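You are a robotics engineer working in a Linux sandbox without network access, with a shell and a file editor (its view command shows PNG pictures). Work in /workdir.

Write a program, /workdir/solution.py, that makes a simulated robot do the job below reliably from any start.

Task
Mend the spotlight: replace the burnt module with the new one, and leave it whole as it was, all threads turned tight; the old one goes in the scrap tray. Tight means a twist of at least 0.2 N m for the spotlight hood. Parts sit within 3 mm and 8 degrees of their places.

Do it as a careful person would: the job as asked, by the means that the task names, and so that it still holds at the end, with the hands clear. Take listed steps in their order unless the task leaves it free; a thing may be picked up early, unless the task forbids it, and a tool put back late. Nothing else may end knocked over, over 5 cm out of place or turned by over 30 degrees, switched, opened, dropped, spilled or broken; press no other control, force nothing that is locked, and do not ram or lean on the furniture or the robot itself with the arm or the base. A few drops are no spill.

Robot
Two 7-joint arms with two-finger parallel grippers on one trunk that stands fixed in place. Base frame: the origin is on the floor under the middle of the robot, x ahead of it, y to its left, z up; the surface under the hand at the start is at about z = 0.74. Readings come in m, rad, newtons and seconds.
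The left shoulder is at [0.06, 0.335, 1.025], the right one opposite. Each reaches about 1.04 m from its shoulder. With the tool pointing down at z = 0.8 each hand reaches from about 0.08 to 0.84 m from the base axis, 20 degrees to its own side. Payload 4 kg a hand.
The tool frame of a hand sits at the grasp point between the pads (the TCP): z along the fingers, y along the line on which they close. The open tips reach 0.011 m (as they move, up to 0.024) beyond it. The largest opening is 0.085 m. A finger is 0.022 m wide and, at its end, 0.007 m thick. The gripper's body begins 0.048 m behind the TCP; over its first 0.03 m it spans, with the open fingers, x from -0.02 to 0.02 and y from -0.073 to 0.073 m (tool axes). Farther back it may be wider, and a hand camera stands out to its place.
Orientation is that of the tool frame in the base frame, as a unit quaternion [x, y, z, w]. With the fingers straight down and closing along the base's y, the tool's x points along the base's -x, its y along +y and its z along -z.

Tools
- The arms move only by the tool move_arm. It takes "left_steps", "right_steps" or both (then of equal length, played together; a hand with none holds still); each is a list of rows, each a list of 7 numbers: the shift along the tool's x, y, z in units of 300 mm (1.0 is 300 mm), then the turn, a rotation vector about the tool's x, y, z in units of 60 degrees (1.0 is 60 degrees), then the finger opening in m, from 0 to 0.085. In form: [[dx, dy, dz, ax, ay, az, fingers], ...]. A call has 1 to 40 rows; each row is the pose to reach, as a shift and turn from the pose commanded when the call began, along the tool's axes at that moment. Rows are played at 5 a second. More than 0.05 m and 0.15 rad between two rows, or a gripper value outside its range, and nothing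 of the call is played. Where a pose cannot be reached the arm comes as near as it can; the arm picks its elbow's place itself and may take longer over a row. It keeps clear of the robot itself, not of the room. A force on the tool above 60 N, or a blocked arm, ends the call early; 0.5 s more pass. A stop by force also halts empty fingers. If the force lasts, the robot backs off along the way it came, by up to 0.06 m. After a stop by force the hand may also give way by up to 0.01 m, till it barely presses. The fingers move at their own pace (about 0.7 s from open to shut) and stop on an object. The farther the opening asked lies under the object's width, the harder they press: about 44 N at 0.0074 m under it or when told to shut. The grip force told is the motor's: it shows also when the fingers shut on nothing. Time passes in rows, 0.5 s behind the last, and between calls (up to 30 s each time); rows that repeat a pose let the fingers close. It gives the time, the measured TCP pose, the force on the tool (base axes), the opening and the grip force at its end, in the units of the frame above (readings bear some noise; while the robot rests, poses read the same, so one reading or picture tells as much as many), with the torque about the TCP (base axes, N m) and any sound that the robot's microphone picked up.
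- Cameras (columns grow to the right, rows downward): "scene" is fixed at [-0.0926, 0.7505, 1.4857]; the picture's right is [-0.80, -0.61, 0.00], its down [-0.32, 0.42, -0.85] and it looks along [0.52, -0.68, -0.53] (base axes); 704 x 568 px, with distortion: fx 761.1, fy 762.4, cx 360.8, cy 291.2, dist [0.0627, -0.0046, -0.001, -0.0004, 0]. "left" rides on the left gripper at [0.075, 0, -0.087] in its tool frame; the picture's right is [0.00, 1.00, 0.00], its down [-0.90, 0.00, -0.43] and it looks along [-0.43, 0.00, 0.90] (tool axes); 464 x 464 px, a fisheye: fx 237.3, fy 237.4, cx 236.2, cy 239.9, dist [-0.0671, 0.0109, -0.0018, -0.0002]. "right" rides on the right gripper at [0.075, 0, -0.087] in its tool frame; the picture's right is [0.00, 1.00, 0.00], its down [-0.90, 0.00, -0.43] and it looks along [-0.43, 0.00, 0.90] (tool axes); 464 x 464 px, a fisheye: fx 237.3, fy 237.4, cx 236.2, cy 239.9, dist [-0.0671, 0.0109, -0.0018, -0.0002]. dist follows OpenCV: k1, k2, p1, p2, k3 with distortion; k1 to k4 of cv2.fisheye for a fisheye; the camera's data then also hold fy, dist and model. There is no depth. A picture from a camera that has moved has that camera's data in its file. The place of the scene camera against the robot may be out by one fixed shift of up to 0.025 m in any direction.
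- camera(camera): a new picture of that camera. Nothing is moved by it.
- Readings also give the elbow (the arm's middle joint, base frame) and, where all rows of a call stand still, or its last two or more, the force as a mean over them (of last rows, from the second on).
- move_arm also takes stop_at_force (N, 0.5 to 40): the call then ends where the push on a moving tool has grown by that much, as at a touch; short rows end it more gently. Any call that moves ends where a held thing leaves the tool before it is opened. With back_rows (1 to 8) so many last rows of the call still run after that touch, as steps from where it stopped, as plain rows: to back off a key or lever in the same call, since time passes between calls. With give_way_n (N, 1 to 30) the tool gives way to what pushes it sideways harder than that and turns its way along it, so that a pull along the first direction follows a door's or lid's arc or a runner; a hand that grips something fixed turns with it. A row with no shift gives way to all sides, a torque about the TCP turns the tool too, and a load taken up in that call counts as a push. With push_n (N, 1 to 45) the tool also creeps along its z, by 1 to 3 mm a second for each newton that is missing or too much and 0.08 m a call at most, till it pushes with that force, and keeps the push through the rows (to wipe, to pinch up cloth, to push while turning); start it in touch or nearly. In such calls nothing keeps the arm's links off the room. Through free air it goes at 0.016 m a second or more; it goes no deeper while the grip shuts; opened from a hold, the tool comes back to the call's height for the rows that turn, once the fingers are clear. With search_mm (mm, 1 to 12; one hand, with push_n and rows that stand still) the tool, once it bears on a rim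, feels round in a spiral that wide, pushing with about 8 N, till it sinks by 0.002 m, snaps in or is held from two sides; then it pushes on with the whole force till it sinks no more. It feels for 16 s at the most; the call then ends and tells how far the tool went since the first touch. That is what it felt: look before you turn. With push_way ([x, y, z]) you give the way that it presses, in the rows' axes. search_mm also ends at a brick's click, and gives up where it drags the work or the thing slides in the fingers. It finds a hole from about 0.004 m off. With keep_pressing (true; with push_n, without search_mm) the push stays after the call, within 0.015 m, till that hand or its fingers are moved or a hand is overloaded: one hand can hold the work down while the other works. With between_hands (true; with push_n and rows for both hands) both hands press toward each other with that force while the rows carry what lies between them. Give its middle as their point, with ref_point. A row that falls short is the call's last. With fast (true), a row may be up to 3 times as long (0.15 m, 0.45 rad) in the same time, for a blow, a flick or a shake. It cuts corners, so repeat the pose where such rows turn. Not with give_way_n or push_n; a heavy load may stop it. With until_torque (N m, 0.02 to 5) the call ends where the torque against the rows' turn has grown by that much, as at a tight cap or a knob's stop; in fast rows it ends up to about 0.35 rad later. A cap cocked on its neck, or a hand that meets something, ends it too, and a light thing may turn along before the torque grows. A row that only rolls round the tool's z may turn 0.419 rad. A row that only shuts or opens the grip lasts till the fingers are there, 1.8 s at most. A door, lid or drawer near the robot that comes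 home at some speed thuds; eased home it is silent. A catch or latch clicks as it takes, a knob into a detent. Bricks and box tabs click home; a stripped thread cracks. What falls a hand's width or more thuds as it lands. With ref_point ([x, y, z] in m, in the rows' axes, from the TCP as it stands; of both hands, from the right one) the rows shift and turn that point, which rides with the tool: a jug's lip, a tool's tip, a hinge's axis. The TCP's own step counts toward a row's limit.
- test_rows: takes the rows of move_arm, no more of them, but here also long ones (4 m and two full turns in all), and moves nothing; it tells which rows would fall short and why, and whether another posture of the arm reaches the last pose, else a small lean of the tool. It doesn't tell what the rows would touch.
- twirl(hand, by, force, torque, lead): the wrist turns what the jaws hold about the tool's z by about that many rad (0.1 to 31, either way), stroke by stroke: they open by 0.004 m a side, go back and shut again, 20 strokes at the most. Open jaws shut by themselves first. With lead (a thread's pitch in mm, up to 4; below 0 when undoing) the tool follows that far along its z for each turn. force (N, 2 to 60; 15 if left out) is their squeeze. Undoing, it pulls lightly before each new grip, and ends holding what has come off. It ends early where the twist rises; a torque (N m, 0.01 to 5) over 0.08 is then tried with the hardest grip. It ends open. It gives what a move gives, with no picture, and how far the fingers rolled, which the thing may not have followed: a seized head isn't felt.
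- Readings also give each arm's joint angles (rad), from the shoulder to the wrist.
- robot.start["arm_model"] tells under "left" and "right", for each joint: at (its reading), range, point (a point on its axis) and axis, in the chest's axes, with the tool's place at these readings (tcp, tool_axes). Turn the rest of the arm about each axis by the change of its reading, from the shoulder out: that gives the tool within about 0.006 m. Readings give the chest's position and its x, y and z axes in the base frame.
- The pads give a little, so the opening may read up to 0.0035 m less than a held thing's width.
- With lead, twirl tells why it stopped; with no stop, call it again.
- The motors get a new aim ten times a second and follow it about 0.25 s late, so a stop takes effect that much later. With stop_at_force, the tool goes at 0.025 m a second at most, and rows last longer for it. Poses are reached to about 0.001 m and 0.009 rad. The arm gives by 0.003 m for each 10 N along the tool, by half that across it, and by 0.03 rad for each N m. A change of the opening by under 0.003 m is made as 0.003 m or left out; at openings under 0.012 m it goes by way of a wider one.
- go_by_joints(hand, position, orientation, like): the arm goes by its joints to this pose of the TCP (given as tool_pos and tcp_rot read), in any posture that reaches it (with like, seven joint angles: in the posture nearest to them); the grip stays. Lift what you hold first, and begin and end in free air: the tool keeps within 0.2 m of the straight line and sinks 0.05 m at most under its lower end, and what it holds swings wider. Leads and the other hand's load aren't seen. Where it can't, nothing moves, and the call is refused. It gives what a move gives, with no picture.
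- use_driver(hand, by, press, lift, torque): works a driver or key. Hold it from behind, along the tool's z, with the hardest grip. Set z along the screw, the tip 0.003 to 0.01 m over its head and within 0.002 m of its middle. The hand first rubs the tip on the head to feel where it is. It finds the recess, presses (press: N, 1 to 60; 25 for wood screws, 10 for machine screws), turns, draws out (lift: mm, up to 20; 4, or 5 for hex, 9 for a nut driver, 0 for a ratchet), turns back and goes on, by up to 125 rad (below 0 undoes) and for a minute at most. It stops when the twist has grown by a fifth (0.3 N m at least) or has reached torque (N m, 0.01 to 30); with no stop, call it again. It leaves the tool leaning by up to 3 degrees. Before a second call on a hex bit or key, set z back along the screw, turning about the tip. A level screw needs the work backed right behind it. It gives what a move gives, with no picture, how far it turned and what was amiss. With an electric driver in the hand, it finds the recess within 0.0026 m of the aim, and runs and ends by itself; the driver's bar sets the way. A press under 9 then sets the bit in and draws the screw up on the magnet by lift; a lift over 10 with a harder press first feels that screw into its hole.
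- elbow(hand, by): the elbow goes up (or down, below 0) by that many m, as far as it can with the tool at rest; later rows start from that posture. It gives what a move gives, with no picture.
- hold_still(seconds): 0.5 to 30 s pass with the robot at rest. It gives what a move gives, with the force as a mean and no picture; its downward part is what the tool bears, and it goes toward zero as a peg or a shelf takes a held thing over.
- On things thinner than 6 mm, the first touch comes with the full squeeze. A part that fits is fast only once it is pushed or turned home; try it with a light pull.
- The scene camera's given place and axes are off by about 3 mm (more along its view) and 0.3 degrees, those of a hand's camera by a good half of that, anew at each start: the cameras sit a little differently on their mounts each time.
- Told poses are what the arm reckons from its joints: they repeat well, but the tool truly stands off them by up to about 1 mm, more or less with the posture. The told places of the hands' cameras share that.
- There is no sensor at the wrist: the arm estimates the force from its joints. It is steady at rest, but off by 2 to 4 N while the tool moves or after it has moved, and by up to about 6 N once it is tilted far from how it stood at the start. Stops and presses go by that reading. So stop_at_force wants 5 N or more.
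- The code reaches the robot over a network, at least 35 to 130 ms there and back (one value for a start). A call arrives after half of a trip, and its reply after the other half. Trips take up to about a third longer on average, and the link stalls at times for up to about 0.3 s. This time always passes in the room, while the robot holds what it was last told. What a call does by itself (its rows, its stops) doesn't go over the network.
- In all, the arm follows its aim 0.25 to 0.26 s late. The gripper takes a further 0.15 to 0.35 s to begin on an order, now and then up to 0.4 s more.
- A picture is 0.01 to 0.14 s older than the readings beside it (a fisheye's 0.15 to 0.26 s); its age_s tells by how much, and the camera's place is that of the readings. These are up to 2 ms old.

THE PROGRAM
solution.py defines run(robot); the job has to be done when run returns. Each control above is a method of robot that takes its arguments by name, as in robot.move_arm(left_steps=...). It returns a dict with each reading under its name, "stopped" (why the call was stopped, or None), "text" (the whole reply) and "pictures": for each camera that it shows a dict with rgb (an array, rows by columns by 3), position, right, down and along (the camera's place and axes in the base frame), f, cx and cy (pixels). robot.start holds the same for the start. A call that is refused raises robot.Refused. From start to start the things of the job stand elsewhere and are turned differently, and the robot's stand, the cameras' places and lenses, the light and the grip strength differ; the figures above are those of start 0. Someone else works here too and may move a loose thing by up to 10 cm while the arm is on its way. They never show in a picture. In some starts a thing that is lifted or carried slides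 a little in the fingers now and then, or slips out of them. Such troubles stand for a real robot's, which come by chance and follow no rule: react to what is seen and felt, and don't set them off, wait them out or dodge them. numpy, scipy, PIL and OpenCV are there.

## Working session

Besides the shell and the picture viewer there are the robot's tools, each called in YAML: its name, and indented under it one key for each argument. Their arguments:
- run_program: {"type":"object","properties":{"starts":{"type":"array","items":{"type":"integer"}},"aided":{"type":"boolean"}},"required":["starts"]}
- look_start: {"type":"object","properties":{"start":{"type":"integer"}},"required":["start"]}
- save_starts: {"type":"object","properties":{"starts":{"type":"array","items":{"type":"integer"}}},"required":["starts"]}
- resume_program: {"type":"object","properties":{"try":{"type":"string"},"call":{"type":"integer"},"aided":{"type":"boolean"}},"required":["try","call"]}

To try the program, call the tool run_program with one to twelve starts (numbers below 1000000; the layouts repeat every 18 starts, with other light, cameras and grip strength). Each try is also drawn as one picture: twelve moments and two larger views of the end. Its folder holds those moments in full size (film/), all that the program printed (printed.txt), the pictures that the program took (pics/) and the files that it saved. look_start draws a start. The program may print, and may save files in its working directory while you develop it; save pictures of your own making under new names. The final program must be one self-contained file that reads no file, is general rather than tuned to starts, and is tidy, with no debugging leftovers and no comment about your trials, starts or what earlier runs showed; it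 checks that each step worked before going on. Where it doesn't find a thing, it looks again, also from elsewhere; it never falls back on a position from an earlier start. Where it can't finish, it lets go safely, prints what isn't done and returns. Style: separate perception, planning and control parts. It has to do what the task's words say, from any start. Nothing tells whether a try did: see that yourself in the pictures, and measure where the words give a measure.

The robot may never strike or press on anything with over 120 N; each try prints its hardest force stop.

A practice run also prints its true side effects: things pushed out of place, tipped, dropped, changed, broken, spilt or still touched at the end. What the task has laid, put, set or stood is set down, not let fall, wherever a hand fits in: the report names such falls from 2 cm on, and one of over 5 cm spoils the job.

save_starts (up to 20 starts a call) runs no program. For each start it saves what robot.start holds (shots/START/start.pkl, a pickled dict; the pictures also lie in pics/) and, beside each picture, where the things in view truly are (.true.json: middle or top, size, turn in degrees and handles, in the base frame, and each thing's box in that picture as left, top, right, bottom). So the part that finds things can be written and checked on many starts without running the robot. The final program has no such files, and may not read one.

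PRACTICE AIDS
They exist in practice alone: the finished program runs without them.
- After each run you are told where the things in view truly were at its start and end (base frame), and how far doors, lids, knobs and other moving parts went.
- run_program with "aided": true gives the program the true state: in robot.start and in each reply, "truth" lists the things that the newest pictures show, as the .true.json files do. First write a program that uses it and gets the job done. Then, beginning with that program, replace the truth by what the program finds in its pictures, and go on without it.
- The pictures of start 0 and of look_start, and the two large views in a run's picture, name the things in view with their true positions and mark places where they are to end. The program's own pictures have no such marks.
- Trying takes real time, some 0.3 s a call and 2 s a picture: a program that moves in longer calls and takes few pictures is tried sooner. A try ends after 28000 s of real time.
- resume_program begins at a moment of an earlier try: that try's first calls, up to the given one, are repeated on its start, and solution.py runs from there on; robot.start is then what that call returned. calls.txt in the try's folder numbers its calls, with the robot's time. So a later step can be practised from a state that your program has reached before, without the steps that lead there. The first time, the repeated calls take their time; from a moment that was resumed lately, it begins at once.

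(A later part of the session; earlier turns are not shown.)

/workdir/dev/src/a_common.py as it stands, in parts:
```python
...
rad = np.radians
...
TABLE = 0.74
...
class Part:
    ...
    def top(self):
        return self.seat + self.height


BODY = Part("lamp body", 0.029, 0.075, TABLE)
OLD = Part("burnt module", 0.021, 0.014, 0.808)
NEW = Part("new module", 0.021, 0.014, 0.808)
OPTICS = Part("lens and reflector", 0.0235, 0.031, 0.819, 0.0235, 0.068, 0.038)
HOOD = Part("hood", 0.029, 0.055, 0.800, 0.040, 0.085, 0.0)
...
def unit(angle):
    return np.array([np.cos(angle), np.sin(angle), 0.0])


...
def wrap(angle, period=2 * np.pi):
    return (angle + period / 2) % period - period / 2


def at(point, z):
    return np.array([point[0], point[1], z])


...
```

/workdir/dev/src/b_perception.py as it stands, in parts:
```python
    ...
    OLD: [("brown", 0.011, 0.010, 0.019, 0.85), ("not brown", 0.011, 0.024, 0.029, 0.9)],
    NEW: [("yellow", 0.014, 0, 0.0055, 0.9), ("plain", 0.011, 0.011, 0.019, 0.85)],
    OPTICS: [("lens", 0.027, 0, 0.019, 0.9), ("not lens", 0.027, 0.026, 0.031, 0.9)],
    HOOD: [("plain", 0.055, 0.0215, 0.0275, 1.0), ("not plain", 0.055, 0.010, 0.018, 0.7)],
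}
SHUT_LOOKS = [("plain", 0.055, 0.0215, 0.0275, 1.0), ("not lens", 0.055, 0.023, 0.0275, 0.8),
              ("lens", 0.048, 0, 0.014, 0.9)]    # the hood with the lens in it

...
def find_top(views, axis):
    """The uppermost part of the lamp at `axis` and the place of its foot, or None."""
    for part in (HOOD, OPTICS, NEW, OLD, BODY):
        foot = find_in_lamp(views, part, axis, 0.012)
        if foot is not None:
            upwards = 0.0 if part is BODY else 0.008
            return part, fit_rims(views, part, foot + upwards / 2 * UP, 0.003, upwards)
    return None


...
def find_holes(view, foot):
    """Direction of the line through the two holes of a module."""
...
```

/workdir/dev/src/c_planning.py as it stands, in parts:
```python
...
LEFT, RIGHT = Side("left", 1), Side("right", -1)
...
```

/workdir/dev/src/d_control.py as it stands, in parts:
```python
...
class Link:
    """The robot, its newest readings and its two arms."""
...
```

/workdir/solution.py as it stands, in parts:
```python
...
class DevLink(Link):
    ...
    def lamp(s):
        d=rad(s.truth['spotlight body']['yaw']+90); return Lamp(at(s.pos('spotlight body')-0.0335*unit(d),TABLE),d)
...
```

```bash
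cd /workdir; python3 - <<'E'
p='dev/src/b_perception.py'; s=open(p).read()
s=s.replace('''    NEW: [("yellow", 0.014, 0, 0.0055, 0.9), ("plain", 0.011, 0.011, 0.019, 0.85)],
    OPTICS: [("lens", 0.027, 0, 0.019, 0.9), ("not lens", 0.027, 0.026, 0.031, 0.9)],''','''    NEW: [("yellow", 0.014, 0, 0.0055, 0.9), ("plain", 0.011, 0.011, 0.019, 0.85),
          ("not brown", 0.011, 0.011, 0.019, 0.9)],
    OPTICS: [("lens", 0.031, 0, 0.019, 0.9), ("not lens", 0.031, 0.026, 0.031, 0.9)],''')
s=s.replace('''SHUT_LOOKS = [("plain", 0.055, 0.0215, 0.0275, 1.0), ("not lens", 0.055, 0.023, 0.0275, 0.8),
              ("lens", 0.048, 0, 0.014, 0.9)]    # the hood with the lens in it''','''SHUT_LOOKS = [("plain", 0.055, 0.0215, 0.0275, 1.0), ("plain", 0.055, 0.0245, 0.0275, 0.9),
              ("not lens", 0.055, 0.0215, 0.0275, 0.8), ("lens", 0.048, 0, 0.014, 0.9)]    # the hood with the lens in it''')
s=s.replace("for part in (HOOD, OPTICS, NEW, OLD, BODY):","for part in (HOOD, OPTICS, OLD, NEW, BODY):")
open(p,'w').write(s)
E
python3 /tmp/t5.py | grep -v "tray\|'slide'" | cut -c1-170
cat > dev/src/x_dev.py <<'E'

import pickle, traceback, functools, sys
np.set_printoptions(suppress=True, precision=4, linewidth=200)
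class Dev:
    known={}; seen={}; log=[]; calls=[]; n=0; link=None; out=None; depth=0; job=None
NAME={HOOD:'spotlight hood',OPTICS:'reflector',OLD:'burnt module',NEW:'module'}
def say(*a):
    print('%4.0f #%-3d'%(Dev.link.readings['time'] if Dev.link else 0,Dev.n),'  '*Dev.depth,*a,file=Dev.out,flush=True)
def tfoot(part):
    T=Dev.known
    try:
        if part is BODY: b=T['spotlight body']; return at(np.array(b['centre'])-0.0335*unit(rad(b['yaw']+90)),TABLE)
        if part is OPTICS: t=T['spotlight lens']; return at(t['centre'],t['foot_top_z'][1]-0.031)
        t=T[NAME[part]]; return at(t['centre'],t['foot_top_z'][0])
    except KeyError: return np.full(3,np.nan)
def err(foot,part): return np.round(1000*(foot-tfoot(part)),1)
_call=Link.call
def call(s,control,**kw):
    Dev.link=s
    try: rep=_call(s,control,**kw)
    except Trouble as t: say('REFUSED',t); raise
    Dev.n+=1
    Dev.seen={t['name']:t for t in rep.get('truth',[]) if 'centre' in t}; Dev.known.update(Dev.seen)
    read={k:v for k,v in s.readings.items() if k not in('pictures','truth','text','arm_model')}
    ex=[l for l in rep['text'].split('\n') if not l.startswith(('left','right','chest','time','taken','stopped: stopped in row','stopped in row'))]
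    if ex: say('!!',ex)
    if rep['stopped'] and 'as much as was asked' not in rep['stopped']: say('STOP',rep['stopped'])
    tag='/'.join(f.name for f in traceback.extract_stack() if f.name not in('call','wrapped','look','run','_run','<module>','attempt') and f.filename==traceback.extract_stack()[-1].filename)
    Dev.calls.append(dict(n=Dev.n,control=control,read=read,truth=Dev.seen,stopped=rep['stopped'],tag=tag))
    if control=='camera':
        arm=s.arms[LEFT if kw['camera']=='left' else RIGHT]
        Dev.log.append(dict(n=Dev.n,tag=tag,cam=kw['camera'],read=read,truth=Dev.seen,known=dict(Dev.known),off=arm.camera_offset))
    return rep
Link.call=call
def short(x):
    return x.name if isinstance(x,(Part,Side)) else x.side.name if isinstance(x,Arm) else '%s y%.0f l%.0f'%(np.round(x.position,3),np.degrees(x.yaw),np.degrees(x.lean)) if isinstance(x,Pose) else '' if isinstance(x,(Bench,list)) else x
def trace(cls,name,after=None,enter=True):
    f=getattr(cls,name)
    def wrapped(s,*a,**k):
        if enter: say(name,*map(short,a))
        Dev.depth+=1
        try: r=f(s,*a,**k)
        except Trouble as t: say('TROUBLE in',name,t); raise
        finally: Dev.depth-=1
        if after: say(' ->',name,*after(s,r,*a))
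        return r
    setattr(cls,name,wrapped)
def a_inspect(s,r,*a):
    b=s.bench; top=b.stack[-1]; T=Dev.known
    return top.name,r,'dz %.1f'%(1000*(b.places[top][2]-top.seat)),'err',err(b.places[top],top),'off axis',np.round(1000*(b.places[top]-b.lamp.axis)[:2],1),'axis',b.lamp.axis[:2],'hd %.1f'%np.degrees(b.lamp.heading),T.get('spotlight body',{}).get('yaw',np.nan)+90
def a_part(s,r,*a):
    t=Dev.known.get(NAME[s.part],{}); x=()
    if s.part is NEW: x=('holes err %.1f'%np.degrees(wrap(find_holes(r,s.foot)-rad(t.get('yaw',np.nan)),np.pi)),)
    return (s.part.name,'foot',s.foot,'err',err(s.foot,s.part),'in hand',np.round(1000*s.part_offset,1),'tilt',t.get('tilt'),*x)
for n in 'find_loose_parts make_ready turn_lamp hold_lamp release_lamp take_out unscrew put_in pick_up carry set_down shift seat screw_on scrap let_go'.split(): trace(Job,n)
trace(Job,'find_things',lambda s,r:(s.worker.side.name,np.degrees([s.bench.lamp.heading,s.working_heading]),err(s.bench.lamp.axis,BODY),err(s.bench.places[NEW],NEW)))
trace(Job,'inspect',a_inspect,False)
trace(Job,'calibrate_camera',lambda s,r,*a:(s.worker.calibrated,1000*s.worker.camera_offset),False)
trace(Job,'sight',lambda s,r,arm,part:(part.name,'moved %.1f'%(1000*r[1]),s.bench.places[part],'err',err(s.bench.places[part],part)),False)
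trace(Job,'tighten',lambda s,r,slack:(r,slack,[round(c['read'][s.worker.side.name+'_wrist_torque'][2]-slack,2) for c in Dev.calls[-30:] if 'tighten' in c['tag']],[c['truth']['spotlight hood']['yaw']-c['truth']['spotlight body']['yaw'] for c in Dev.calls[-30:] if 'tighten' in c['tag'] and 'spotlight hood' in c['truth'] and 'spotlight body' in c['truth']]))
trace(Arm,'look_at_part',a_part,False)
_run=run
def run(robot):
    Dev.out=open('dev.txt','w')
    try: _run(robot)
    except Exception: traceback.print_exc(file=Dev.out); print('CRASH',traceback.format_exc()[-400:])
    finally:
        say('end',[(n,t['centre'],t['yaw'],t['tilt']) for n,t in Dev.known.items()])
        pickle.dump(Dev.log,open('log.pkl','wb')); pickle.dump(Dev.calls,open('calls.pkl','wb'))
E
cat > dev/build.sh <<'E'
#!/bin/bash
cd /workdir/dev/src; cat a_common.py b_perception.py c_planning.py d_control.py e_job.py "$@" > ../../solution.py; python3 -m py_compile ../../solution.py && wc -l ../../solution.py
E
chmod +x dev/build.sh; dev/build.sh x_dev.py; python3 -m pyflakes solution.py 2>&1 | head
```

```text
   2036 422 right [71.75 71.75] 0.4
  top [('hood', 1.0), ('lens', 1.0), ('new ', 0.0), ('burn', 0.0), ('lamp', 0.91)] [ 0.539 -0.062  0.8  ] [ 0.538 -0.062  0.8  ]
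  top [('hood', 1.0), ('lens', 1.0), ('new ', 0.0), ('burn', 0.0), ('lamp', 0.91)] [ 0.539 -0.062  0.8  ] [ 0.538 -0.062  0.8  ]
   optics_look [('hood', 0.55), ('lens', 1.0), ('new ', 0.0), ('burn', 0.0), ('lamp', 0.93)]
   old_look [('hood', 0.0), ('lens', 0.0), ('new ', 0.34), ('burn', 1.0), ('lamp', 0.48)]
   new_done [('hood', 0.0), ('lens', 0.0), ('new ', 1.0), ('burn', 0.15), ('lamp', 0.95)]
   optics_done [('hood', 0.35), ('lens', 1.0), ('new ', 0.0), ('burn', 0.0), ('lamp', 0.94)]
   2055 364 left [-12.25 -52.25] 0.5
  top [('hood', 0.9), ('lens', 0.98), ('new ', 0.0), ('burn', 0.0), ('lamp', 0.9)] [ 0.477 -0.003  0.796] [ 0.478 -0.003  0.8  ]
  top [('hood', 1.0), ('lens', 0.98), ('new ', 0.0), ('burn', 0.0), ('lamp', 0.92)] [ 0.478 -0.003  0.8  ] [ 0.478 -0.003  0.8  ]
   optics_look [('hood', 0.53), ('lens', 1.0), ('new ', 0.0), ('burn', 0.0), ('lamp', 0.95)]
   old_look [('hood', 0.0), ('lens', 0.0), ('new ', 0.31), ('burn', 1.0), ('lamp', 0.5)]
   new_done [('hood', 0.0), ('lens', 0.0), ('new ', 1.0), ('burn', 0.17), ('lamp', 0.97)]
   optics_done [('hood', 0.38), ('lens', 1.0), ('new ', 0.0), ('burn', 0.0), ('lamp', 0.96)]
   2367 363 right [-14.  56.] 0.6
  top [('hood', 0.84), ('lens', 0.9), ('new ', 0.0), ('burn', 0.0), ('lamp', 0.94)] [ 0.602 -0.026  0.799] [ 0.602 -0.027  0.8  ]
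  top [('hood', 0.87), ('lens', 0.9), ('new ', 0.0), ('burn', 0.0), ('lamp', 0.94)] [ 0.603 -0.026  0.8  ] [ 0.602 -0.027  0.8  ]
   optics_look [('hood', 0.57), ('lens', 1.0), ('new ', 0.0), ('burn', 0.0), ('lamp', 0.9)]
   old_look [('hood', 0.0), ('lens', 0.0), ('new ', 0.38), ('burn', 1.0), ('lamp', 0.51)]
   new_done [('hood', 0.0), ('lens', 0.0), ('new ', 1.0), ('burn', 0.14), ('lamp', 0.97)]
   2207 390 right [50.75 50.75] 0.5
  top [('hood', 0.98), ('lens', 1.0), ('new ', 0.0), ('burn', 0.0), ('lamp', 0.9)] [ 0.6   -0.225  0.797] [ 0.6   -0.224  0.8  ]
  top [('hood', 1.0), ('lens', 1.0), ('new ', 0.0), ('burn', 0.0), ('lamp', 0.89)] [ 0.6   -0.225  0.8  ] [ 0.6   -0.224  0.8  ]
   optics_look [('hood', 0.55), ('lens', 1.0), ('new ', 0.0), ('burn', 0.0), ('lamp', 0.94)]
   old_look [('hood', 0.0), ('lens', 0.01), ('new ', 0.43), ('burn', 1.0), ('lamp', 0.55)]
   new_done [('hood', 0.0), ('lens', 0.01), ('new ', 1.0), ('burn', 0.15), ('lamp', 0.97)]
   optics_done [('hood', 0.53), ('lens', 1.0), ('new ', 0.0), ('burn', 0.0), ('lamp', 0.95)]
   2352 364 right [-19.  51.] 0.6
  top [('hood', 0.98), ('lens', 0.99), ('new ', 0.0), ('burn', 0.0), ('lamp', 0.92)] [ 0.644 -0.104  0.798] [ 0.645 -0.104  0.8  ]
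  top [('hood', 1.0), ('lens', 0.99), ('new ', 0.0), ('burn', 0.0), ('lamp', 0.91)] [ 0.644 -0.104  0.8  ] [ 0.645 -0.104  0.8  ]
   optics_look [('hood', 0.54), ('lens', 1.0), ('new ', 0.0), ('burn', 0.0), ('lamp', 0.95)]
   old_look [('hood', 0.0), ('lens', 0.0), ('new ', 0.4), ('burn', 1.0), ('lamp', 0.54)]
   new_done [('hood', 0.0), ('lens', 0.01), ('new ', 1.0), ('burn', 0.15), ('lamp', 0.97)]
   optics_done [('hood', 0.34), ('lens', 1.0), ('new ', 0.0), ('burn', 0.0), ('lamp', 0.95)]
   2138 383 left [-36.5 -81.5] 0.7
  top [('hood', 0.85), ('lens', 0.92), ('new ', 0.0), ('burn', 0.0), ('lamp', 0.92)] [0.516 0.015 0.796] [0.517 0.015 0.8  ]
  top [('hood', 0.94), ('lens', 0.92), ('new ', 0.0), ('burn', 0.0), ('lamp', 0.94)] [0.516 0.015 0.8  ] [0.517 0.015 0.8  ]
   optics_look [('hood', 0.53), ('lens', 1.0), ('new ', 0.0), ('burn', 0.0), ('lamp', 0.94)]
   old_look [('hood', 0.0), ('lens', 0.0), ('new ', 0.36), ('burn', 1.0), ('lamp', 0.51)]
   new_done [('hood', 0.0), ('lens', 0.0), ('new ', 1.0), ('burn', 0.17), ('lamp', 0.97)]
   optics_done [('hood', 0.44), ('lens', 1.0), ('new ', 0.0), ('burn', 0.0), ('lamp', 0.94)]
   2346 460 left [-70.5 -70.5] 0.2
  top [('hood', 0.87), ('lens', 0.92), ('new ', 0.0), ('burn', 0.0), ('lamp', 0.94)] [0.565 0.014 0.799] [0.565 0.013 0.8  ]
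  top [('hood', 0.9), ('lens', 0.92), ('new ', 0.0), ('burn', 0.0), ('lamp', 0.94)] [0.565 0.014 0.8  ] [0.565 0.013 0.8  ]
   optics_look [('hood', 0.44), ('lens', 1.0), ('new ', 0.0), ('burn', 0.0), ('lamp', 0.93)]
   old_look [('hood', 0.0), ('lens', 0.01), ('new ', 0.3), ('burn', 1.0), ('lamp', 0.46)]
   new_done [('hood', 0.0), ('lens', 0.03), ('new ', 1.0), ('burn', 0.15), ('lamp', 0.97)]
   optics_done [('hood', 0.33), ('lens', 1.0), ('new ', 0.0), ('burn', 0.0), ('lamp', 0.94)]
('burnt module', 'at', False) 2 mean [ 0.99  3.43 -1.08  3.08 -1.14] sd [0.   0.98 0.34 0.19 0.37] min [ 0.99  2.44 -1.42  2.88 -1.51] max [ 0.99  4.41 -0.73  3.27 -0.77]
('burnt module', 'at', True) 3 mean [ 0.98  0.14  0.33 -0.15  0.37] sd [0.   0.64 0.35 0.27 0.58] min [ 0.98 -0.57  0.   -0.4  -0.43] max [0.98 0.98 0.82 0.23 0.96]
('burnt module', 'look', False) 2 mean [ 1.    3.43 -1.08  2.68 -0.83] sd [0.   0.98 0.34 0.44 0.23] min [ 1.    2.44 -1.42  2.25 -1.06] max [ 1.    4.41 -0.73  3.12 -0.6
('burnt module', 'look', True) 3 mean [ 1.    0.27  0.39 -0.28  0.21] sd [0.   0.38 0.55 0.2  0.47] min [ 1.    0.    0.   -0.56 -0.43] max [ 1.    0.8   1.16 -0.13  0.69
('burnt module', 'put', False) 2 mean [ 1.    3.59 -1.21  2.81 -1.48] sd [0.   0.5  0.65 0.02 0.39] min [ 1.    3.09 -1.86  2.79 -1.87] max [ 1.    4.09 -0.55  2.84 -1.09
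('burnt module', 'put', True) 10 mean [ 1.    0.68  0.18 -0.03  0.27] sd [0.   0.64 0.45 0.41 0.41] min [ 1.   -0.23 -0.5  -0.74 -0.43] max [1.   2.   0.98 0.71 1.04]
('hood', 'at', True) 6 mean [ 0.94  0.89  0.17 -0.35  0.19] sd [0.01 0.75 0.54 0.64 0.54] min [ 0.93  0.   -0.52 -0.94 -0.5 ] max [0.95 2.18 0.93 0.99 1.12]
('hood', 'look', True) 6 mean [ 0.93  0.75  0.08 -0.52  0.11] sd [0.05 0.54 0.56 0.62 0.57] min [ 0.83  0.   -0.74 -1.3  -0.52] max [0.96 1.27 0.93 0.43 1.01]
('hood', 'put', True) 7 mean [ 0.95  0.92  0.1  -0.1   0.38] sd [0.   0.81 0.58 0.48 0.61] min [ 0.95  0.   -0.53 -0.7  -0.4 ] max [0.96 2.17 0.99 0.65 1.43]
('lens and reflector', 'at', True) 6 mean [ 0.96  3.11  0.12  0.34 -0.11] sd [0.01 1.11 2.02 0.24 0.43] min [ 0.94  1.06 -2.7   0.03 -0.53] max [0.96 4.46 3.44 0.68 0.78]
('lens and reflector', 'look', True) 6 mean [ 0.95 -1.7   0.28 -0.51 -0.27] sd [0.05 2.36 0.88 0.33 0.43] min [ 0.85 -3.16 -0.66 -1.14 -0.76] max [ 0.97  3.55  2.1  -0.09
('lens and reflector', 'put', True) 7 mean [ 0.97 -1.83  0.17  0.25  0.17] sd [0.   0.73 0.32 0.56 0.53] min [ 0.97 -3.16 -0.21 -0.61 -0.36] max [ 0.97 -0.98  0.77  1.   
('new module', 'at', False) 1 mean [ 0.98 -1.    0.03 -0.01 -0.4 ] sd [0. 0. 0. 0. 0.] min [ 0.98 -1.    0.03 -0.01 -0.4 ] max [ 0.98 -1.    0.03 -0.01 -0.4 ]
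('new module', 'at', True) 12 mean [ 0.99 -0.67  0.38  0.2   0.22] sd [0.01 1.07 0.7  0.65 0.55] min [ 0.97 -2.02 -0.99 -0.75 -0.65] max [0.99 2.03 1.33 1.92 0.94]
('new module', 'look', False) 1 mean [ 1.    0.    0.    0.39 -0.41] sd [0. 0. 0. 0. 0.] min [ 1.    0.    0.    0.39 -0.41] max [ 1.    0.    0.    0.39 -0.41]
('new module', 'look', True) 16 mean [ 0.9  -0.29 -1.67  0.12 -1.57] sd [0.27 5.59 4.73 5.93 5.74] min [  0.01 -17.93 -18.07 -18.41 -23.37] max [ 1.   10.04  1.33 11.51  
('new module', 'put', True) 5 mean [ 1.   -0.41  0.38  0.04  0.37] sd [0.   0.94 0.46 0.81 0.24] min [ 1.   -1.88  0.   -0.99  0.17] max [1.   0.85 1.13 0.96 0.84]
1386 ../../solution.py
python3.13: No module named pyflakes
```

run_program:
  starts: [0,6,11]
  aided: true

```text
start 0: the program ran to its end; ended at 485 s after 220 calls; force stops 0; side effects: none; picture: runs/013_start0/film.png
truly, at the start (base frame, m): spotlight body middle [0.549, -0.03, 0.777], turned -18.0 degrees; module middle [0.564, -0.197, 0.747], turned 76.0 degrees; spotlight lens middle [0.538, -0.062, 0.844], turned -18.0 degrees; spotlight hood middle [0.538, -0.062, 0.827], turned -18.0 degrees; scrap tray top [0.547, 0.182, 0.744], turned -100.0 degrees; scrap tray middle [0.547, 0.182, 0.756], turned -100.0 degrees
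truly, at the end (base frame, m): spotlight body middle [0.55, -0.03, 0.777], turned -19.0 degrees; spotlight lens middle [0.541, -0.061, 0.844], turned -69.0 degrees; spotlight hood middle [0.54, -0.062, 0.827], turned -100.0 degrees; burnt module middle [0.544, 0.18, 0.751], turned 80.0 degrees; scrap tray top [0.547, 0.182, 0.744], turned -100.0 degrees; scrap tray middle [0.547, 0.182, 0.756], turned -100.0 degrees
The spotlight is mended, and the burnt module is in the scrap tray.

start 6: the program ran to its end; ended at 563 s after 257 calls; force stops 0; side effects: none; picture: runs/013_start6/film.png
truly, at the start (base frame, m): spotlight body middle [0.676, -0.115, 0.777], turned -109.0 degrees; module middle [0.555, -0.059, 0.747], turned 98.0 degrees; spotlight lens middle [0.644, -0.104, 0.844], turned -109.0 degrees; spotlight hood middle [0.644, -0.104, 0.827], turned -109.0 degrees; scrap tray top [0.622, 0.197, 0.744], turned -56.0 degrees; scrap tray middle [0.622, 0.197, 0.756], turned -56.0 degrees
truly, at the end (base frame, m): spotlight body middle [0.674, -0.113, 0.777], turned -107.0 degrees; spotlight lens middle [0.641, -0.104, 0.844], turned 72.0 degrees; spotlight hood middle [0.642, -0.104, 0.827], turned 92.0 degrees; burnt module middle [0.618, 0.193, 0.751], turned -47.0 degrees; scrap tray top [0.622, 0.197, 0.744], turned -56.0 degrees; scrap tray middle [0.622, 0.197, 0.756], turned -56.0 degrees
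The spotlight is mended, and the burnt module is in the scrap tray.

start 11: the program ran to its end; ended at 578 s after 256 calls; force stops 0; side effects: none; picture: runs/013_start11/film.png
truly, at the start (base frame, m): spotlight body middle [0.743, 0.112, 0.777], turned -69.0 degrees; module middle [0.682, -0.094, 0.747], turned -40.0 degrees; spotlight lens middle [0.712, 0.1, 0.844], turned -69.0 degrees; spotlight hood middle [0.712, 0.1, 0.827], turned -69.0 degrees; scrap tray top [0.67, 0.312, 0.744], turned -60.0 degrees; scrap tray middle [0.67, 0.312, 0.756], turned -60.0 degrees
truly, at the end (base frame, m): spotlight body middle [0.745, 0.111, 0.777], turned -72.0 degrees; spotlight lens middle [0.715, 0.1, 0.844], turned -112.0 degrees; spotlight hood middle [0.713, 0.1, 0.828], turned -56.0 degrees; burnt module middle [0.666, 0.309, 0.751], turned -125.0 degrees; scrap tray top [0.67, 0.312, 0.744], turned -60.0 degrees; scrap tray middle [0.67, 0.312, 0.756], turned -60.0 degrees
The spotlight is mended, and the burnt module is in the scrap tray.
```

```bash
cd /workdir; cat runs/013_start0/dev.txt | cut -c1-220
```

```text
   0 #0    find_things
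   5 #4     -> find_things right [72.5 72.5] [-0.6 -2.1  0. ] [0. 1. 0.]
   5 #4    make_ready
  19 #12        -> calibrate_camera True [ 0.6141 -0.0576 -1.1991]
  19 #12      -> inspect hood True dz 0.0 err [ 0.5 -0.3  0. ] off axis [0. 0.] axis [ 0.5385 -0.0623] hd 72.0 72.0
  19 #12     hold_lamp
  40 #23    -> inspect hood True dz -0.2 err [ 0.2  0.1 -0.2] off axis [0. 0.] axis [ 0.5382 -0.0619] hd 72.0 72.0
  40 #23   take_out hood
  52 #27     unscrew -0.00019999999999997797
 143 #58     carry right [ 0.455 -0.13   0.78 ] y-193 l0
 148 #60     set_down right
 154 #62        -> look_at_part hood foot [ 0.455  -0.1312  0.74  ] err [-0.  -0.2  0. ] in hand [ 0.1 -0.2 41.8] tilt 0
 166 #69    -> inspect lens and reflector True dz -0.2 err [ 0.2 -0.6 -0.2] off axis [ 0.  -0.6] axis [ 0.5382 -0.0619] hd 71.8 72.0
 166 #69   take_out lens and reflector
 173 #72     carry right [ 0.635 -0.085  0.764] y-57 l0
 178 #74     set_down right
 181 #76        -> look_at_part lens and reflector foot [ 0.6345 -0.0854  0.7398] err [-0.5  0.6 -0.2] in hand [ 0.   0.1 23.7] tilt 0
 193 #83    -> inspect burnt module True dz 0.4 err [-0.4  0.5  0.4] off axis [-0.6 -0.6] axis [ 0.5382 -0.0619] hd 71.5 72.0
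 193 #83   take_out burnt module
 200 #86     carry right [ 0.365 -0.055  0.763] y-217 l0
 205 #88     set_down right
 208 #90        -> look_at_part burnt module foot [ 0.3653 -0.0563  0.7404] err [ 0.3 -0.3  0.4] in hand [-0.1 -0.  22.8] tilt 0
 219 #97    -> inspect lamp body True dz 0.0 err [ 0.1 -0.6  0. ] off axis [0. 0.] axis [ 0.5407 -0.0634] hd 72.2 72.0
 219 #97   put_in new module
 219 #97     pick_up right new module
 223 #99        -> sight new module moved 0.5 [ 0.5639 -0.1965  0.74  ] err [-0.1  0.5  0. ]
 226 #101       -> sight new module moved 0.3 [ 0.5642 -0.1965  0.74  ] err [0.2 0.5 0. ]
 229 #104       -> sight new module moved 0.2 [ 0.5642 -0.1967  0.74  ] err [0.2 0.3 0. ]
 232 #107    carry right [ 0.541 -0.063  0.831] y-198 l0
 238 #109    seat [ 0.5407 -0.0634  0.821 ] 0.808
 238 #110       -> look_at_part new module foot [ 0.5419 -0.0643  0.8345] err [-0.1 -0.3 -0.5] in hand [ 0.8 -0.1 23.6] tilt 0 holes err 0.3
 244 #115       -> look_at_part new module foot [ 0.5411 -0.0634  0.8087] err [0.1 0.6 0.7] in hand [ 0.8 -0.1 23.2] tilt 1 holes err 0.5
 256 #122   -> inspect new module True dz 1.0 err [-0.  -0.2  1. ] off axis [0.3 0.2] axis [ 0.5407 -0.0634] hd 72.2 72.0
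 256 #122  put_in lens and reflector
 256 #122    pick_up right lens and reflector
 262 #125       -> sight lens and reflector moved 0.4 [ 0.6348 -0.0857  0.74  ] err [-0.2  0.3  0. ]
 267 #128       -> sight lens and reflector moved 0.4 [ 0.6347 -0.0861  0.74  ] err [-0.3 -0.1  0. ]
 270 #130    carry right [ 0.541 -0.063  0.842] y-201 l0
 274 #132    seat [ 0.5408 -0.0633  0.828 ] 0.819
 274 #133       -> look_at_part lens and reflector foot [ 0.5412 -0.064   0.8419] err [ 0.2  0.  -0.1] in hand [-0.3  0.2 24. ] tilt 0
 278 #137       -> look_at_part lens and reflector foot [ 0.541  -0.0628  0.8192] err [-0.  -0.8 -0.8] in hand [-0.3  0.2 23.6] tilt 0
 290 #144   -> inspect lens and reflector True dz 0.2 err [-0.1 -0.6 -0.8] off axis [0.2 0.9] axis [ 0.5407 -0.0634] hd 72.2 72.0
 290 #144  put_in hood
 290 #144    pick_up right hood
 293 #146       -> sight hood moved 0.4 [ 0.4553 -0.131   0.74  ] err [ 0.3 -0.   0. ]
 298 #149       -> sight hood moved 0.4 [ 0.4551 -0.1307  0.74  ] err [0.1 0.3 0. ]
 301 #151    carry right [ 0.541 -0.063  0.84 ] y-141 l0
 308 #153    seat [ 0.5408 -0.063   0.856 ] 0.806
 308 #154       -> look_at_part hood foot [ 0.543  -0.0628  0.8685] err [-0.  -0.8 -0.5] in hand [ 1.   0.5 42. ] tilt 1
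 316 #158       -> look_at_part hood foot [ 0.5401 -0.0624  0.8057] err [ 0.1 -0.4 -0.3] in hand [ 1.   0.5 41.2] tilt 0
 316 #158    screw_on
 415 #183      STOP stopped in row 21 (right hand): the torque grew by the amount asked; the commanded pose is now the measured one
 421 #185      tighten -0.22
 427 #191       -> tighten True -0.22 [0.27, 0.34, 0.29, 0.27, 0.54, 0.77] [-79.0, -79.0, -81.0, -81.0, -81.0, -81.0]
 438 #198   -> inspect hood True dz 0.0 err [-0.  0.  0.] off axis [0. 0.] axis [ 0.54  -0.062] hd 71.5 72.0
 438 #198  release_lamp
 446 #201  scrap
 453 #203    pick_up left burnt module
 457 #205       -> sight burnt module moved 3.6 [ 0.3625 -0.0586  0.74  ] err [-2.5 -2.6  0. ]
 461 #208       -> sight burnt module moved 0.9 [ 0.3634 -0.0584  0.74  ] err [-1.6 -2.4  0. ]
 463 #210    carry left [0.543 0.177 0.767] y72 l0
 470 #213    set_down left
 475 #215       -> look_at_part burnt module foot [0.5442 0.1777 0.7438] err [ 0.2 -2.3 -0.2] in hand [-1.3 -1.1 23.2] tilt 0
 477 #217     -> sight burnt module moved 0.9 [0.5447 0.1769 0.744 ] err [ 0.7 -3.1  0. ]
 477 #217  let_go
 485 #220  end [('spotlight body', [0.55, -0.03, 0.777], -19.0, 0), ('module', [0.54, -0.062, 0.815], -18.0, 0), ('spotlight lens', [0.541, -0.061, 0.844], -69.0, 0), ('spotlight hood', [0.54, -0.062, 0.827], -100.0, 0),
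```

```bash
cd /workdir; for s in 6 11; do echo == $s; grep -v "carry\|set_down\|take_out\|put_in\|unscrew" runs/013_start$s/dev.txt | cut -c1-200; done
```

```text
== 6
   0 #0    find_things
   5 #4     -> find_things right [-19.  51.] [-4.3  0.1  0. ] [-5. -1.  0.]
   5 #4    make_ready
   5 #4      shift new module 
  11 #6        pick_up right new module
  15 #8           -> sight new module moved 3.5 [ 0.5533 -0.0612  0.74  ] err [-1.7 -2.2  0. ]
  18 #11          -> sight new module moved 0.3 [ 0.5536 -0.0612  0.74  ] err [-1.4 -2.2  0. ]
  28 #17          -> look_at_part new module foot [ 0.5152 -0.1169  0.7399] err [-1.8 -1.9 -0.1] in hand [-0.1 -2.1 23.4] tilt 0 holes err -0.5
  40 #24        -> calibrate_camera True [-2.1645  1.7658  1.5988]
  40 #24      -> inspect hood True dz 0.0 err [0.  0.2 0. ] off axis [0. 0.] axis [ 0.644  -0.1038] hd -18.8 -19.0
  40 #24     turn_lamp 0.890117918517108
  64 #35        -> inspect hood True dz 0.2 err [-0.5 -0.3  0.2] off axis [0. 0.] axis [ 0.6435 -0.1033] hd 49.8 50.0
  64 #35     hold_lamp
  84 #46    -> inspect hood True dz 0.0 err [-0.   0.4  0. ] off axis [0. 0.] axis [ 0.644  -0.1046] hd 49.8 50.0
 199 #85        -> look_at_part hood foot [ 0.5896 -0.191   0.7399] err [-0.4  0.  -0.1] in hand [ 0.1 -0.1 41.4] tilt 0
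 210 #92    -> inspect lens and reflector True dz 0.2 err [-0.9  0.8  0.2] off axis [ 0.2 -0.6] axis [ 0.644  -0.1046] hd 49.8 50.0
 229 #100       -> look_at_part lens and reflector foot [ 0.6949 -0.1904  0.7401] err [-0.1 -0.4  0.1] in hand [ 0.   0.  24.1] tilt 0
 242 #107   -> inspect burnt module True dz 1.2 err [-0.4  0.4  1.2] off axis [-0.4 -1. ] axis [ 0.644  -0.1046] hd 49.8 50.0
 256 #114       -> look_at_part burnt module foot [ 0.4697 -0.0252  0.7401] err [-0.3 -0.2  0.1] in hand [-0.  -0.1 23.4] tilt 0
 268 #121   -> inspect lamp body True dz 0.0 err [ 0.3 -0.4  0. ] off axis [0. 0.] axis [ 0.6438 -0.1051] hd 49.8 50.0
 268 #121    pick_up right new module
 271 #123       -> sight new module moved 2.6 [ 0.5166 -0.1147  0.74  ] err [-0.4  0.3  0. ]
 273 #125       -> sight new module moved 0.2 [ 0.5165 -0.1149  0.74  ] err [-0.5  0.1  0. ]
 277 #128       -> sight new module moved 0.1 [ 0.5166 -0.1149  0.74  ] err [-0.4  0.1  0. ]
 284 #133    seat [ 0.6438 -0.1051  0.821 ] 0.808
 284 #134       -> look_at_part new module foot [ 0.6435 -0.1051  0.8354] err [ 0.5 -0.1  0.4] in hand [-0.2  0.  22.9] tilt 0 holes err 1.0
 288 #137       -> look_at_part new module foot [ 0.6433 -0.1053  0.8085] err [ 0.3 -0.3  0.5] in hand [-0.2  0.  22.7] tilt 0 holes err 0.9
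 299 #144   -> inspect new module True dz 1.4 err [-0.7 -0.4  1.4] off axis [-1.4  0.7] axis [ 0.6438 -0.1051] hd 49.2 50.0
 299 #144    pick_up right lens and reflector
 306 #147       -> sight lens and reflector moved 0.7 [ 0.6945 -0.1898  0.74  ] err [-0.5  0.2  0. ]
 311 #150       -> sight lens and reflector moved 0.4 [ 0.6949 -0.1898  0.74  ] err [-0.1  0.2  0. ]
 318 #154    seat [ 0.6431 -0.1047  0.828 ] 0.819
 318 #155       -> look_at_part lens and reflector foot [ 0.6424 -0.1052  0.8415] err [-0.6 -0.2 -0.5] in hand [-0.4 -0.1 24. ] tilt 0
 321 #158       -> look_at_part lens and reflector foot [ 0.6433 -0.1049  0.8189] err [ 0.3  0.1 -0.1] in hand [-0.4 -0.1 24. ] tilt 0
 333 #165   -> inspect lens and reflector True dz 0.2 err [-0.7 -0.   0.2] off axis [-1.5  0.1] axis [ 0.6438 -0.1051] hd 49.8 50.0
 333 #165    pick_up right hood
 336 #167       -> sight hood moved 0.4 [ 0.5899 -0.1913  0.74  ] err [-0.1 -0.3  0. ]
 341 #170       -> sight hood moved 0.2 [ 0.5901 -0.1914  0.74  ] err [ 0.1 -0.4  0. ]
 352 #174    seat [ 0.643  -0.1051  0.856 ] 0.806
 352 #175       -> look_at_part hood foot [ 0.6466 -0.1028  0.8724] err [2.6 2.2 7.4] in hand [ 4.6 -0.3 37.5] tilt 8
 359 #179       -> look_at_part hood foot [ 0.644  -0.1037  0.8105] err [3.  2.3 6.5] in hand [ 4.7 -0.3 36.7] tilt 6
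 361 #181       -> look_at_part hood foot [ 0.6433 -0.105   0.8564] err [3.3 2.  6.4] in hand [ 4.7 -0.3 37.3] tilt 6
 367 #184       -> look_at_part hood foot [ 0.6451 -0.1036  0.8081] err [3.1 1.4 2.1] in hand [ 4.7 -0.3 37.1] tilt 0
 367 #184    screw_on
 470 #209      STOP stopped in row 21 (right hand): the torque grew by the amount asked; the commanded pose is now the measured one
 476 #211      tighten -0.03
 480 #216       -> tighten True -0.03 [0.28, 0.32, 0.22, 0.53, 0.42] [201.0, 200.0, 199.0, 199.0, 199.0]
 492 #223   -> inspect hood True dz 0.4 err [-0.6 -0.2  0.4] off axis [0. 0.] axis [ 0.6424 -0.1032] hd 49.8 50.0
 492 #223  release_lamp
 500 #226  turn_lamp -0.33161255787892263
 523 #237     -> inspect hood True dz 0.4 err [-0.6  0.6  0.4] off axis [0. 0.] axis [ 0.6414 -0.1034] hd -17.3 -17.0
 523 #237  scrap
 531 #240    pick_up left burnt module
 535 #242       -> sight burnt module moved 3.0 [ 0.4672 -0.0268  0.74  ] err [-2.8 -1.8  0. ]
 539 #245       -> sight burnt module moved 0.3 [ 0.4675 -0.0268  0.74  ] err [-2.5 -1.8  0. ]
 553 #252       -> look_at_part burnt module foot [0.6157 0.1914 0.7425] err [-2.3 -1.6 -1.5] in hand [-0.2 -0.9 24.3] tilt 0
 556 #254     -> sight burnt module moved 0.8 [0.6149 0.1916 0.744 ] err [-3.1 -1.4  0. ]
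 556 #254  let_go
 563 #257  end [('spotlight body', [0.674, -0.113, 0.777], -107.0, 0), ('module', [0.641, -0.103, 0.815], 73.0, 0), ('spotlight lens', [0.641, -0.104, 0.844], 72.0, 0), ('spotlight hood', [0.642, -0.1
== 11
   0 #0    find_things
  18 #4     -> find_things left [ 22.5 -52.5] [0.3 2.  0. ] [-2.  0.  0.]
  18 #4    make_ready
  18 #4      shift new module 
  24 #6        pick_up left new module
  29 #8           -> sight new module moved 1.7 [ 0.6816 -0.0933  0.74  ] err [-0.4  0.7  0. ]
  32 #11          -> sight new module moved 0.2 [ 0.6815 -0.0931  0.74  ] err [-0.5  0.9  0. ]
  46 #17          -> look_at_part new module foot [0.5445 0.0516 0.7405] err [-1.5  1.6  0.5] in hand [ 2.1  1.3 23.4] tilt 0 holes err -0.7
  59 #24        -> calibrate_camera True [-0.2423 -1.4728 -0.8043]
  59 #24      -> inspect hood True dz 0.0 err [-0.2  0.2  0. ] off axis [0. 0.] axis [0.7118 0.1002] hd 20.2 21.0
  59 #24     turn_lamp -0.9162978572970231
  84 #35        -> inspect hood True dz -0.2 err [-0.1 -0.2 -0.2] off axis [0. 0.] axis [0.7129 0.1008] hd -51.5 -51.0
  84 #35     hold_lamp
 105 #46    -> inspect hood True dz 0.0 err [0.1 0.3 0. ] off axis [0. 0.] axis [0.7131 0.1013] hd -51.5 -52.0
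 213 #80        -> look_at_part hood foot [0.6212 0.1397 0.7409] err [-0.8 -0.3  0.9] in hand [-0.1  0.  39.6] tilt 0
 224 #87    -> inspect lens and reflector True dz 0.2 err [-0.  -0.   0.2] off axis [ 0.8 -1.3] axis [0.7131 0.1013] hd -51.0 -52.0
 240 #94        -> look_at_part lens and reflector foot [0.5166 0.1408 0.7374] err [-1.4 -2.2 -2.6] in hand [-0.1 -0.  25.5] tilt 0
 253 #101   -> inspect burnt module True dz 0.2 err [0.4 0.1 0.2] off axis [ 1.3 -0.2] axis [0.7131 0.1013] hd -52.2 -52.0
 268 #108       -> look_at_part burnt module foot [0.5619 0.2301 0.7387] err [ 0.9  1.1 -1.3] in hand [-0.1  0.  24.2] tilt 0
 281 #115   -> inspect lamp body True dz 0.0 err [-0.  -0.4  0. ] off axis [0. 0.] axis [0.7133 0.101 ] hd -51.8 -52.0
 281 #115    pick_up left new module
 285 #117       -> sight new module moved 2.4 [0.5458 0.0496 0.74  ] err [-0.2 -0.4  0. ]
 289 #119       -> sight new module moved 0.1 [0.5457 0.0497 0.74  ] err [-0.3 -0.3  0. ]
 292 #122       -> sight new module moved 0.2 [0.5459 0.0498 0.74  ] err [-0.1 -0.2  0. ]
 301 #128    seat [0.7133 0.101  0.821 ] 0.808
 301 #129       -> look_at_part new module foot [0.713  0.0997 0.8326] err [-0.  -0.3  0.6] in hand [ 0.3 -0.1 23.2] tilt 1 holes err 0.9
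 307 #135       -> look_at_part new module foot [0.7143 0.1006 0.8082] err [ 0.3 -0.4  0.2] in hand [ 0.3 -0.1 23.2] tilt 0 holes err 1.5
 321 #142   -> inspect new module True dz 0.0 err [-0.3 -0.2  0. ] off axis [ 0.4 -0.1] axis [0.7133 0.101 ] hd -51.8 -52.0
 321 #142    pick_up left lens and reflector
 325 #144       -> sight lens and reflector moved 2.3 [0.5184 0.1423 0.74  ] err [ 0.4 -0.7  0. ]
 330 #147       -> sight lens and reflector moved 0.6 [0.5179 0.142  0.74  ] err [-0.1 -1.   0. ]
 337 #151    seat [0.7135 0.1009 0.828 ] 0.819
 337 #152       -> look_at_part lens and reflector foot [0.7148 0.0998 0.8395] err [-0.2 -0.2 -0.5] in hand [-1.3 -0.5 23.7] tilt 0
 342 #156       -> look_at_part lens and reflector foot [0.7138 0.1004 0.8186] err [-0.2 -0.6 -0.4] in hand [-1.3 -0.5 24.1] tilt 0
 353 #163   -> inspect lens and reflector True dz 0.2 err [ 0.9 -0.3  0.2] off axis [ 0.6 -1.3] axis [0.7133 0.101 ] hd -51.2 -52.0
 353 #163    pick_up left hood
 360 #166       -> sight hood moved 1.5 [0.6227 0.1398 0.74  ] err [ 0.7 -0.2  0. ]
 366 #169       -> sight hood moved 0.1 [0.6226 0.1399 0.74  ] err [ 0.6 -0.1  0. ]
 381 #174    seat [0.7136 0.1003 0.856 ] 0.806
 381 #175       -> look_at_part hood foot [0.7138 0.099  0.868 ] err [-0.2 -0.  -0. ] in hand [ 0.1  0.1 41.5] tilt 1
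 389 #180       -> look_at_part hood foot [0.7144 0.1001 0.8056] err [ 0.4 -0.9 -0.4] in hand [ 0.1  0.1 41.9] tilt 0
 389 #180    screw_on
 496 #208      STOP stopped in row 3 (left hand): the torque grew by the amount asked; the commanded pose is now the measured one
 499 #210      tighten -0.21
 506 #218       -> tighten True -0.21 [0.27, 0.48, 0.25, 0.28, 0.33, 0.34, 0.46, 0.57] [14.0, 13.0, 13.0, 13.0, 13.0, 12.0, 13.0, 13.0]
 516 #225   -> inspect hood True dz -0.2 err [ 0.8 -0.5 -0.2] off axis [0. 0.] axis [0.7138 0.1005] hd -52.0 -52.0
 516 #225  release_lamp
 524 #228  turn_lamp 0.39269908169872414
 548 #239     -> inspect hood True dz -0.2 err [ 0.6  0.4 -0.2] off axis [0. 0.] axis [0.7136 0.1004] hd 17.8 18.0
 548 #239  scrap
 548 #239    pick_up left burnt module
 552 #241       -> sight burnt module moved 0.6 [0.5615 0.2297 0.74  ] err [0.5 0.7 0. ]
 556 #244       -> sight burnt module moved 0.7 [0.5615 0.229  0.74  ] err [ 0.5 -0.   0. ]
 568 #251       -> look_at_part burnt module foot [0.6654 0.3083 0.7446] err [-0.6 -0.7  0.6] in hand [-0.4 -0.5 22.8] tilt 0
 570 #253     -> sight burnt module moved 0.6 [0.6659 0.3086 0.744 ] err [-0.1 -0.4  0. ]
 570 #253  let_go
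 578 #256  end [('spotlight body', [0.745, 0.111, 0.777], -72.0, 0), ('module', [0.714, 0.1, 0.815], 108.0, 0), ('spotlight lens', [0.715, 0.1, 0.844], -112.0, 0), ('spotlight hood', [0.713, 0.1, 0.82
```

View /workdir/runs/013_start11/film.png

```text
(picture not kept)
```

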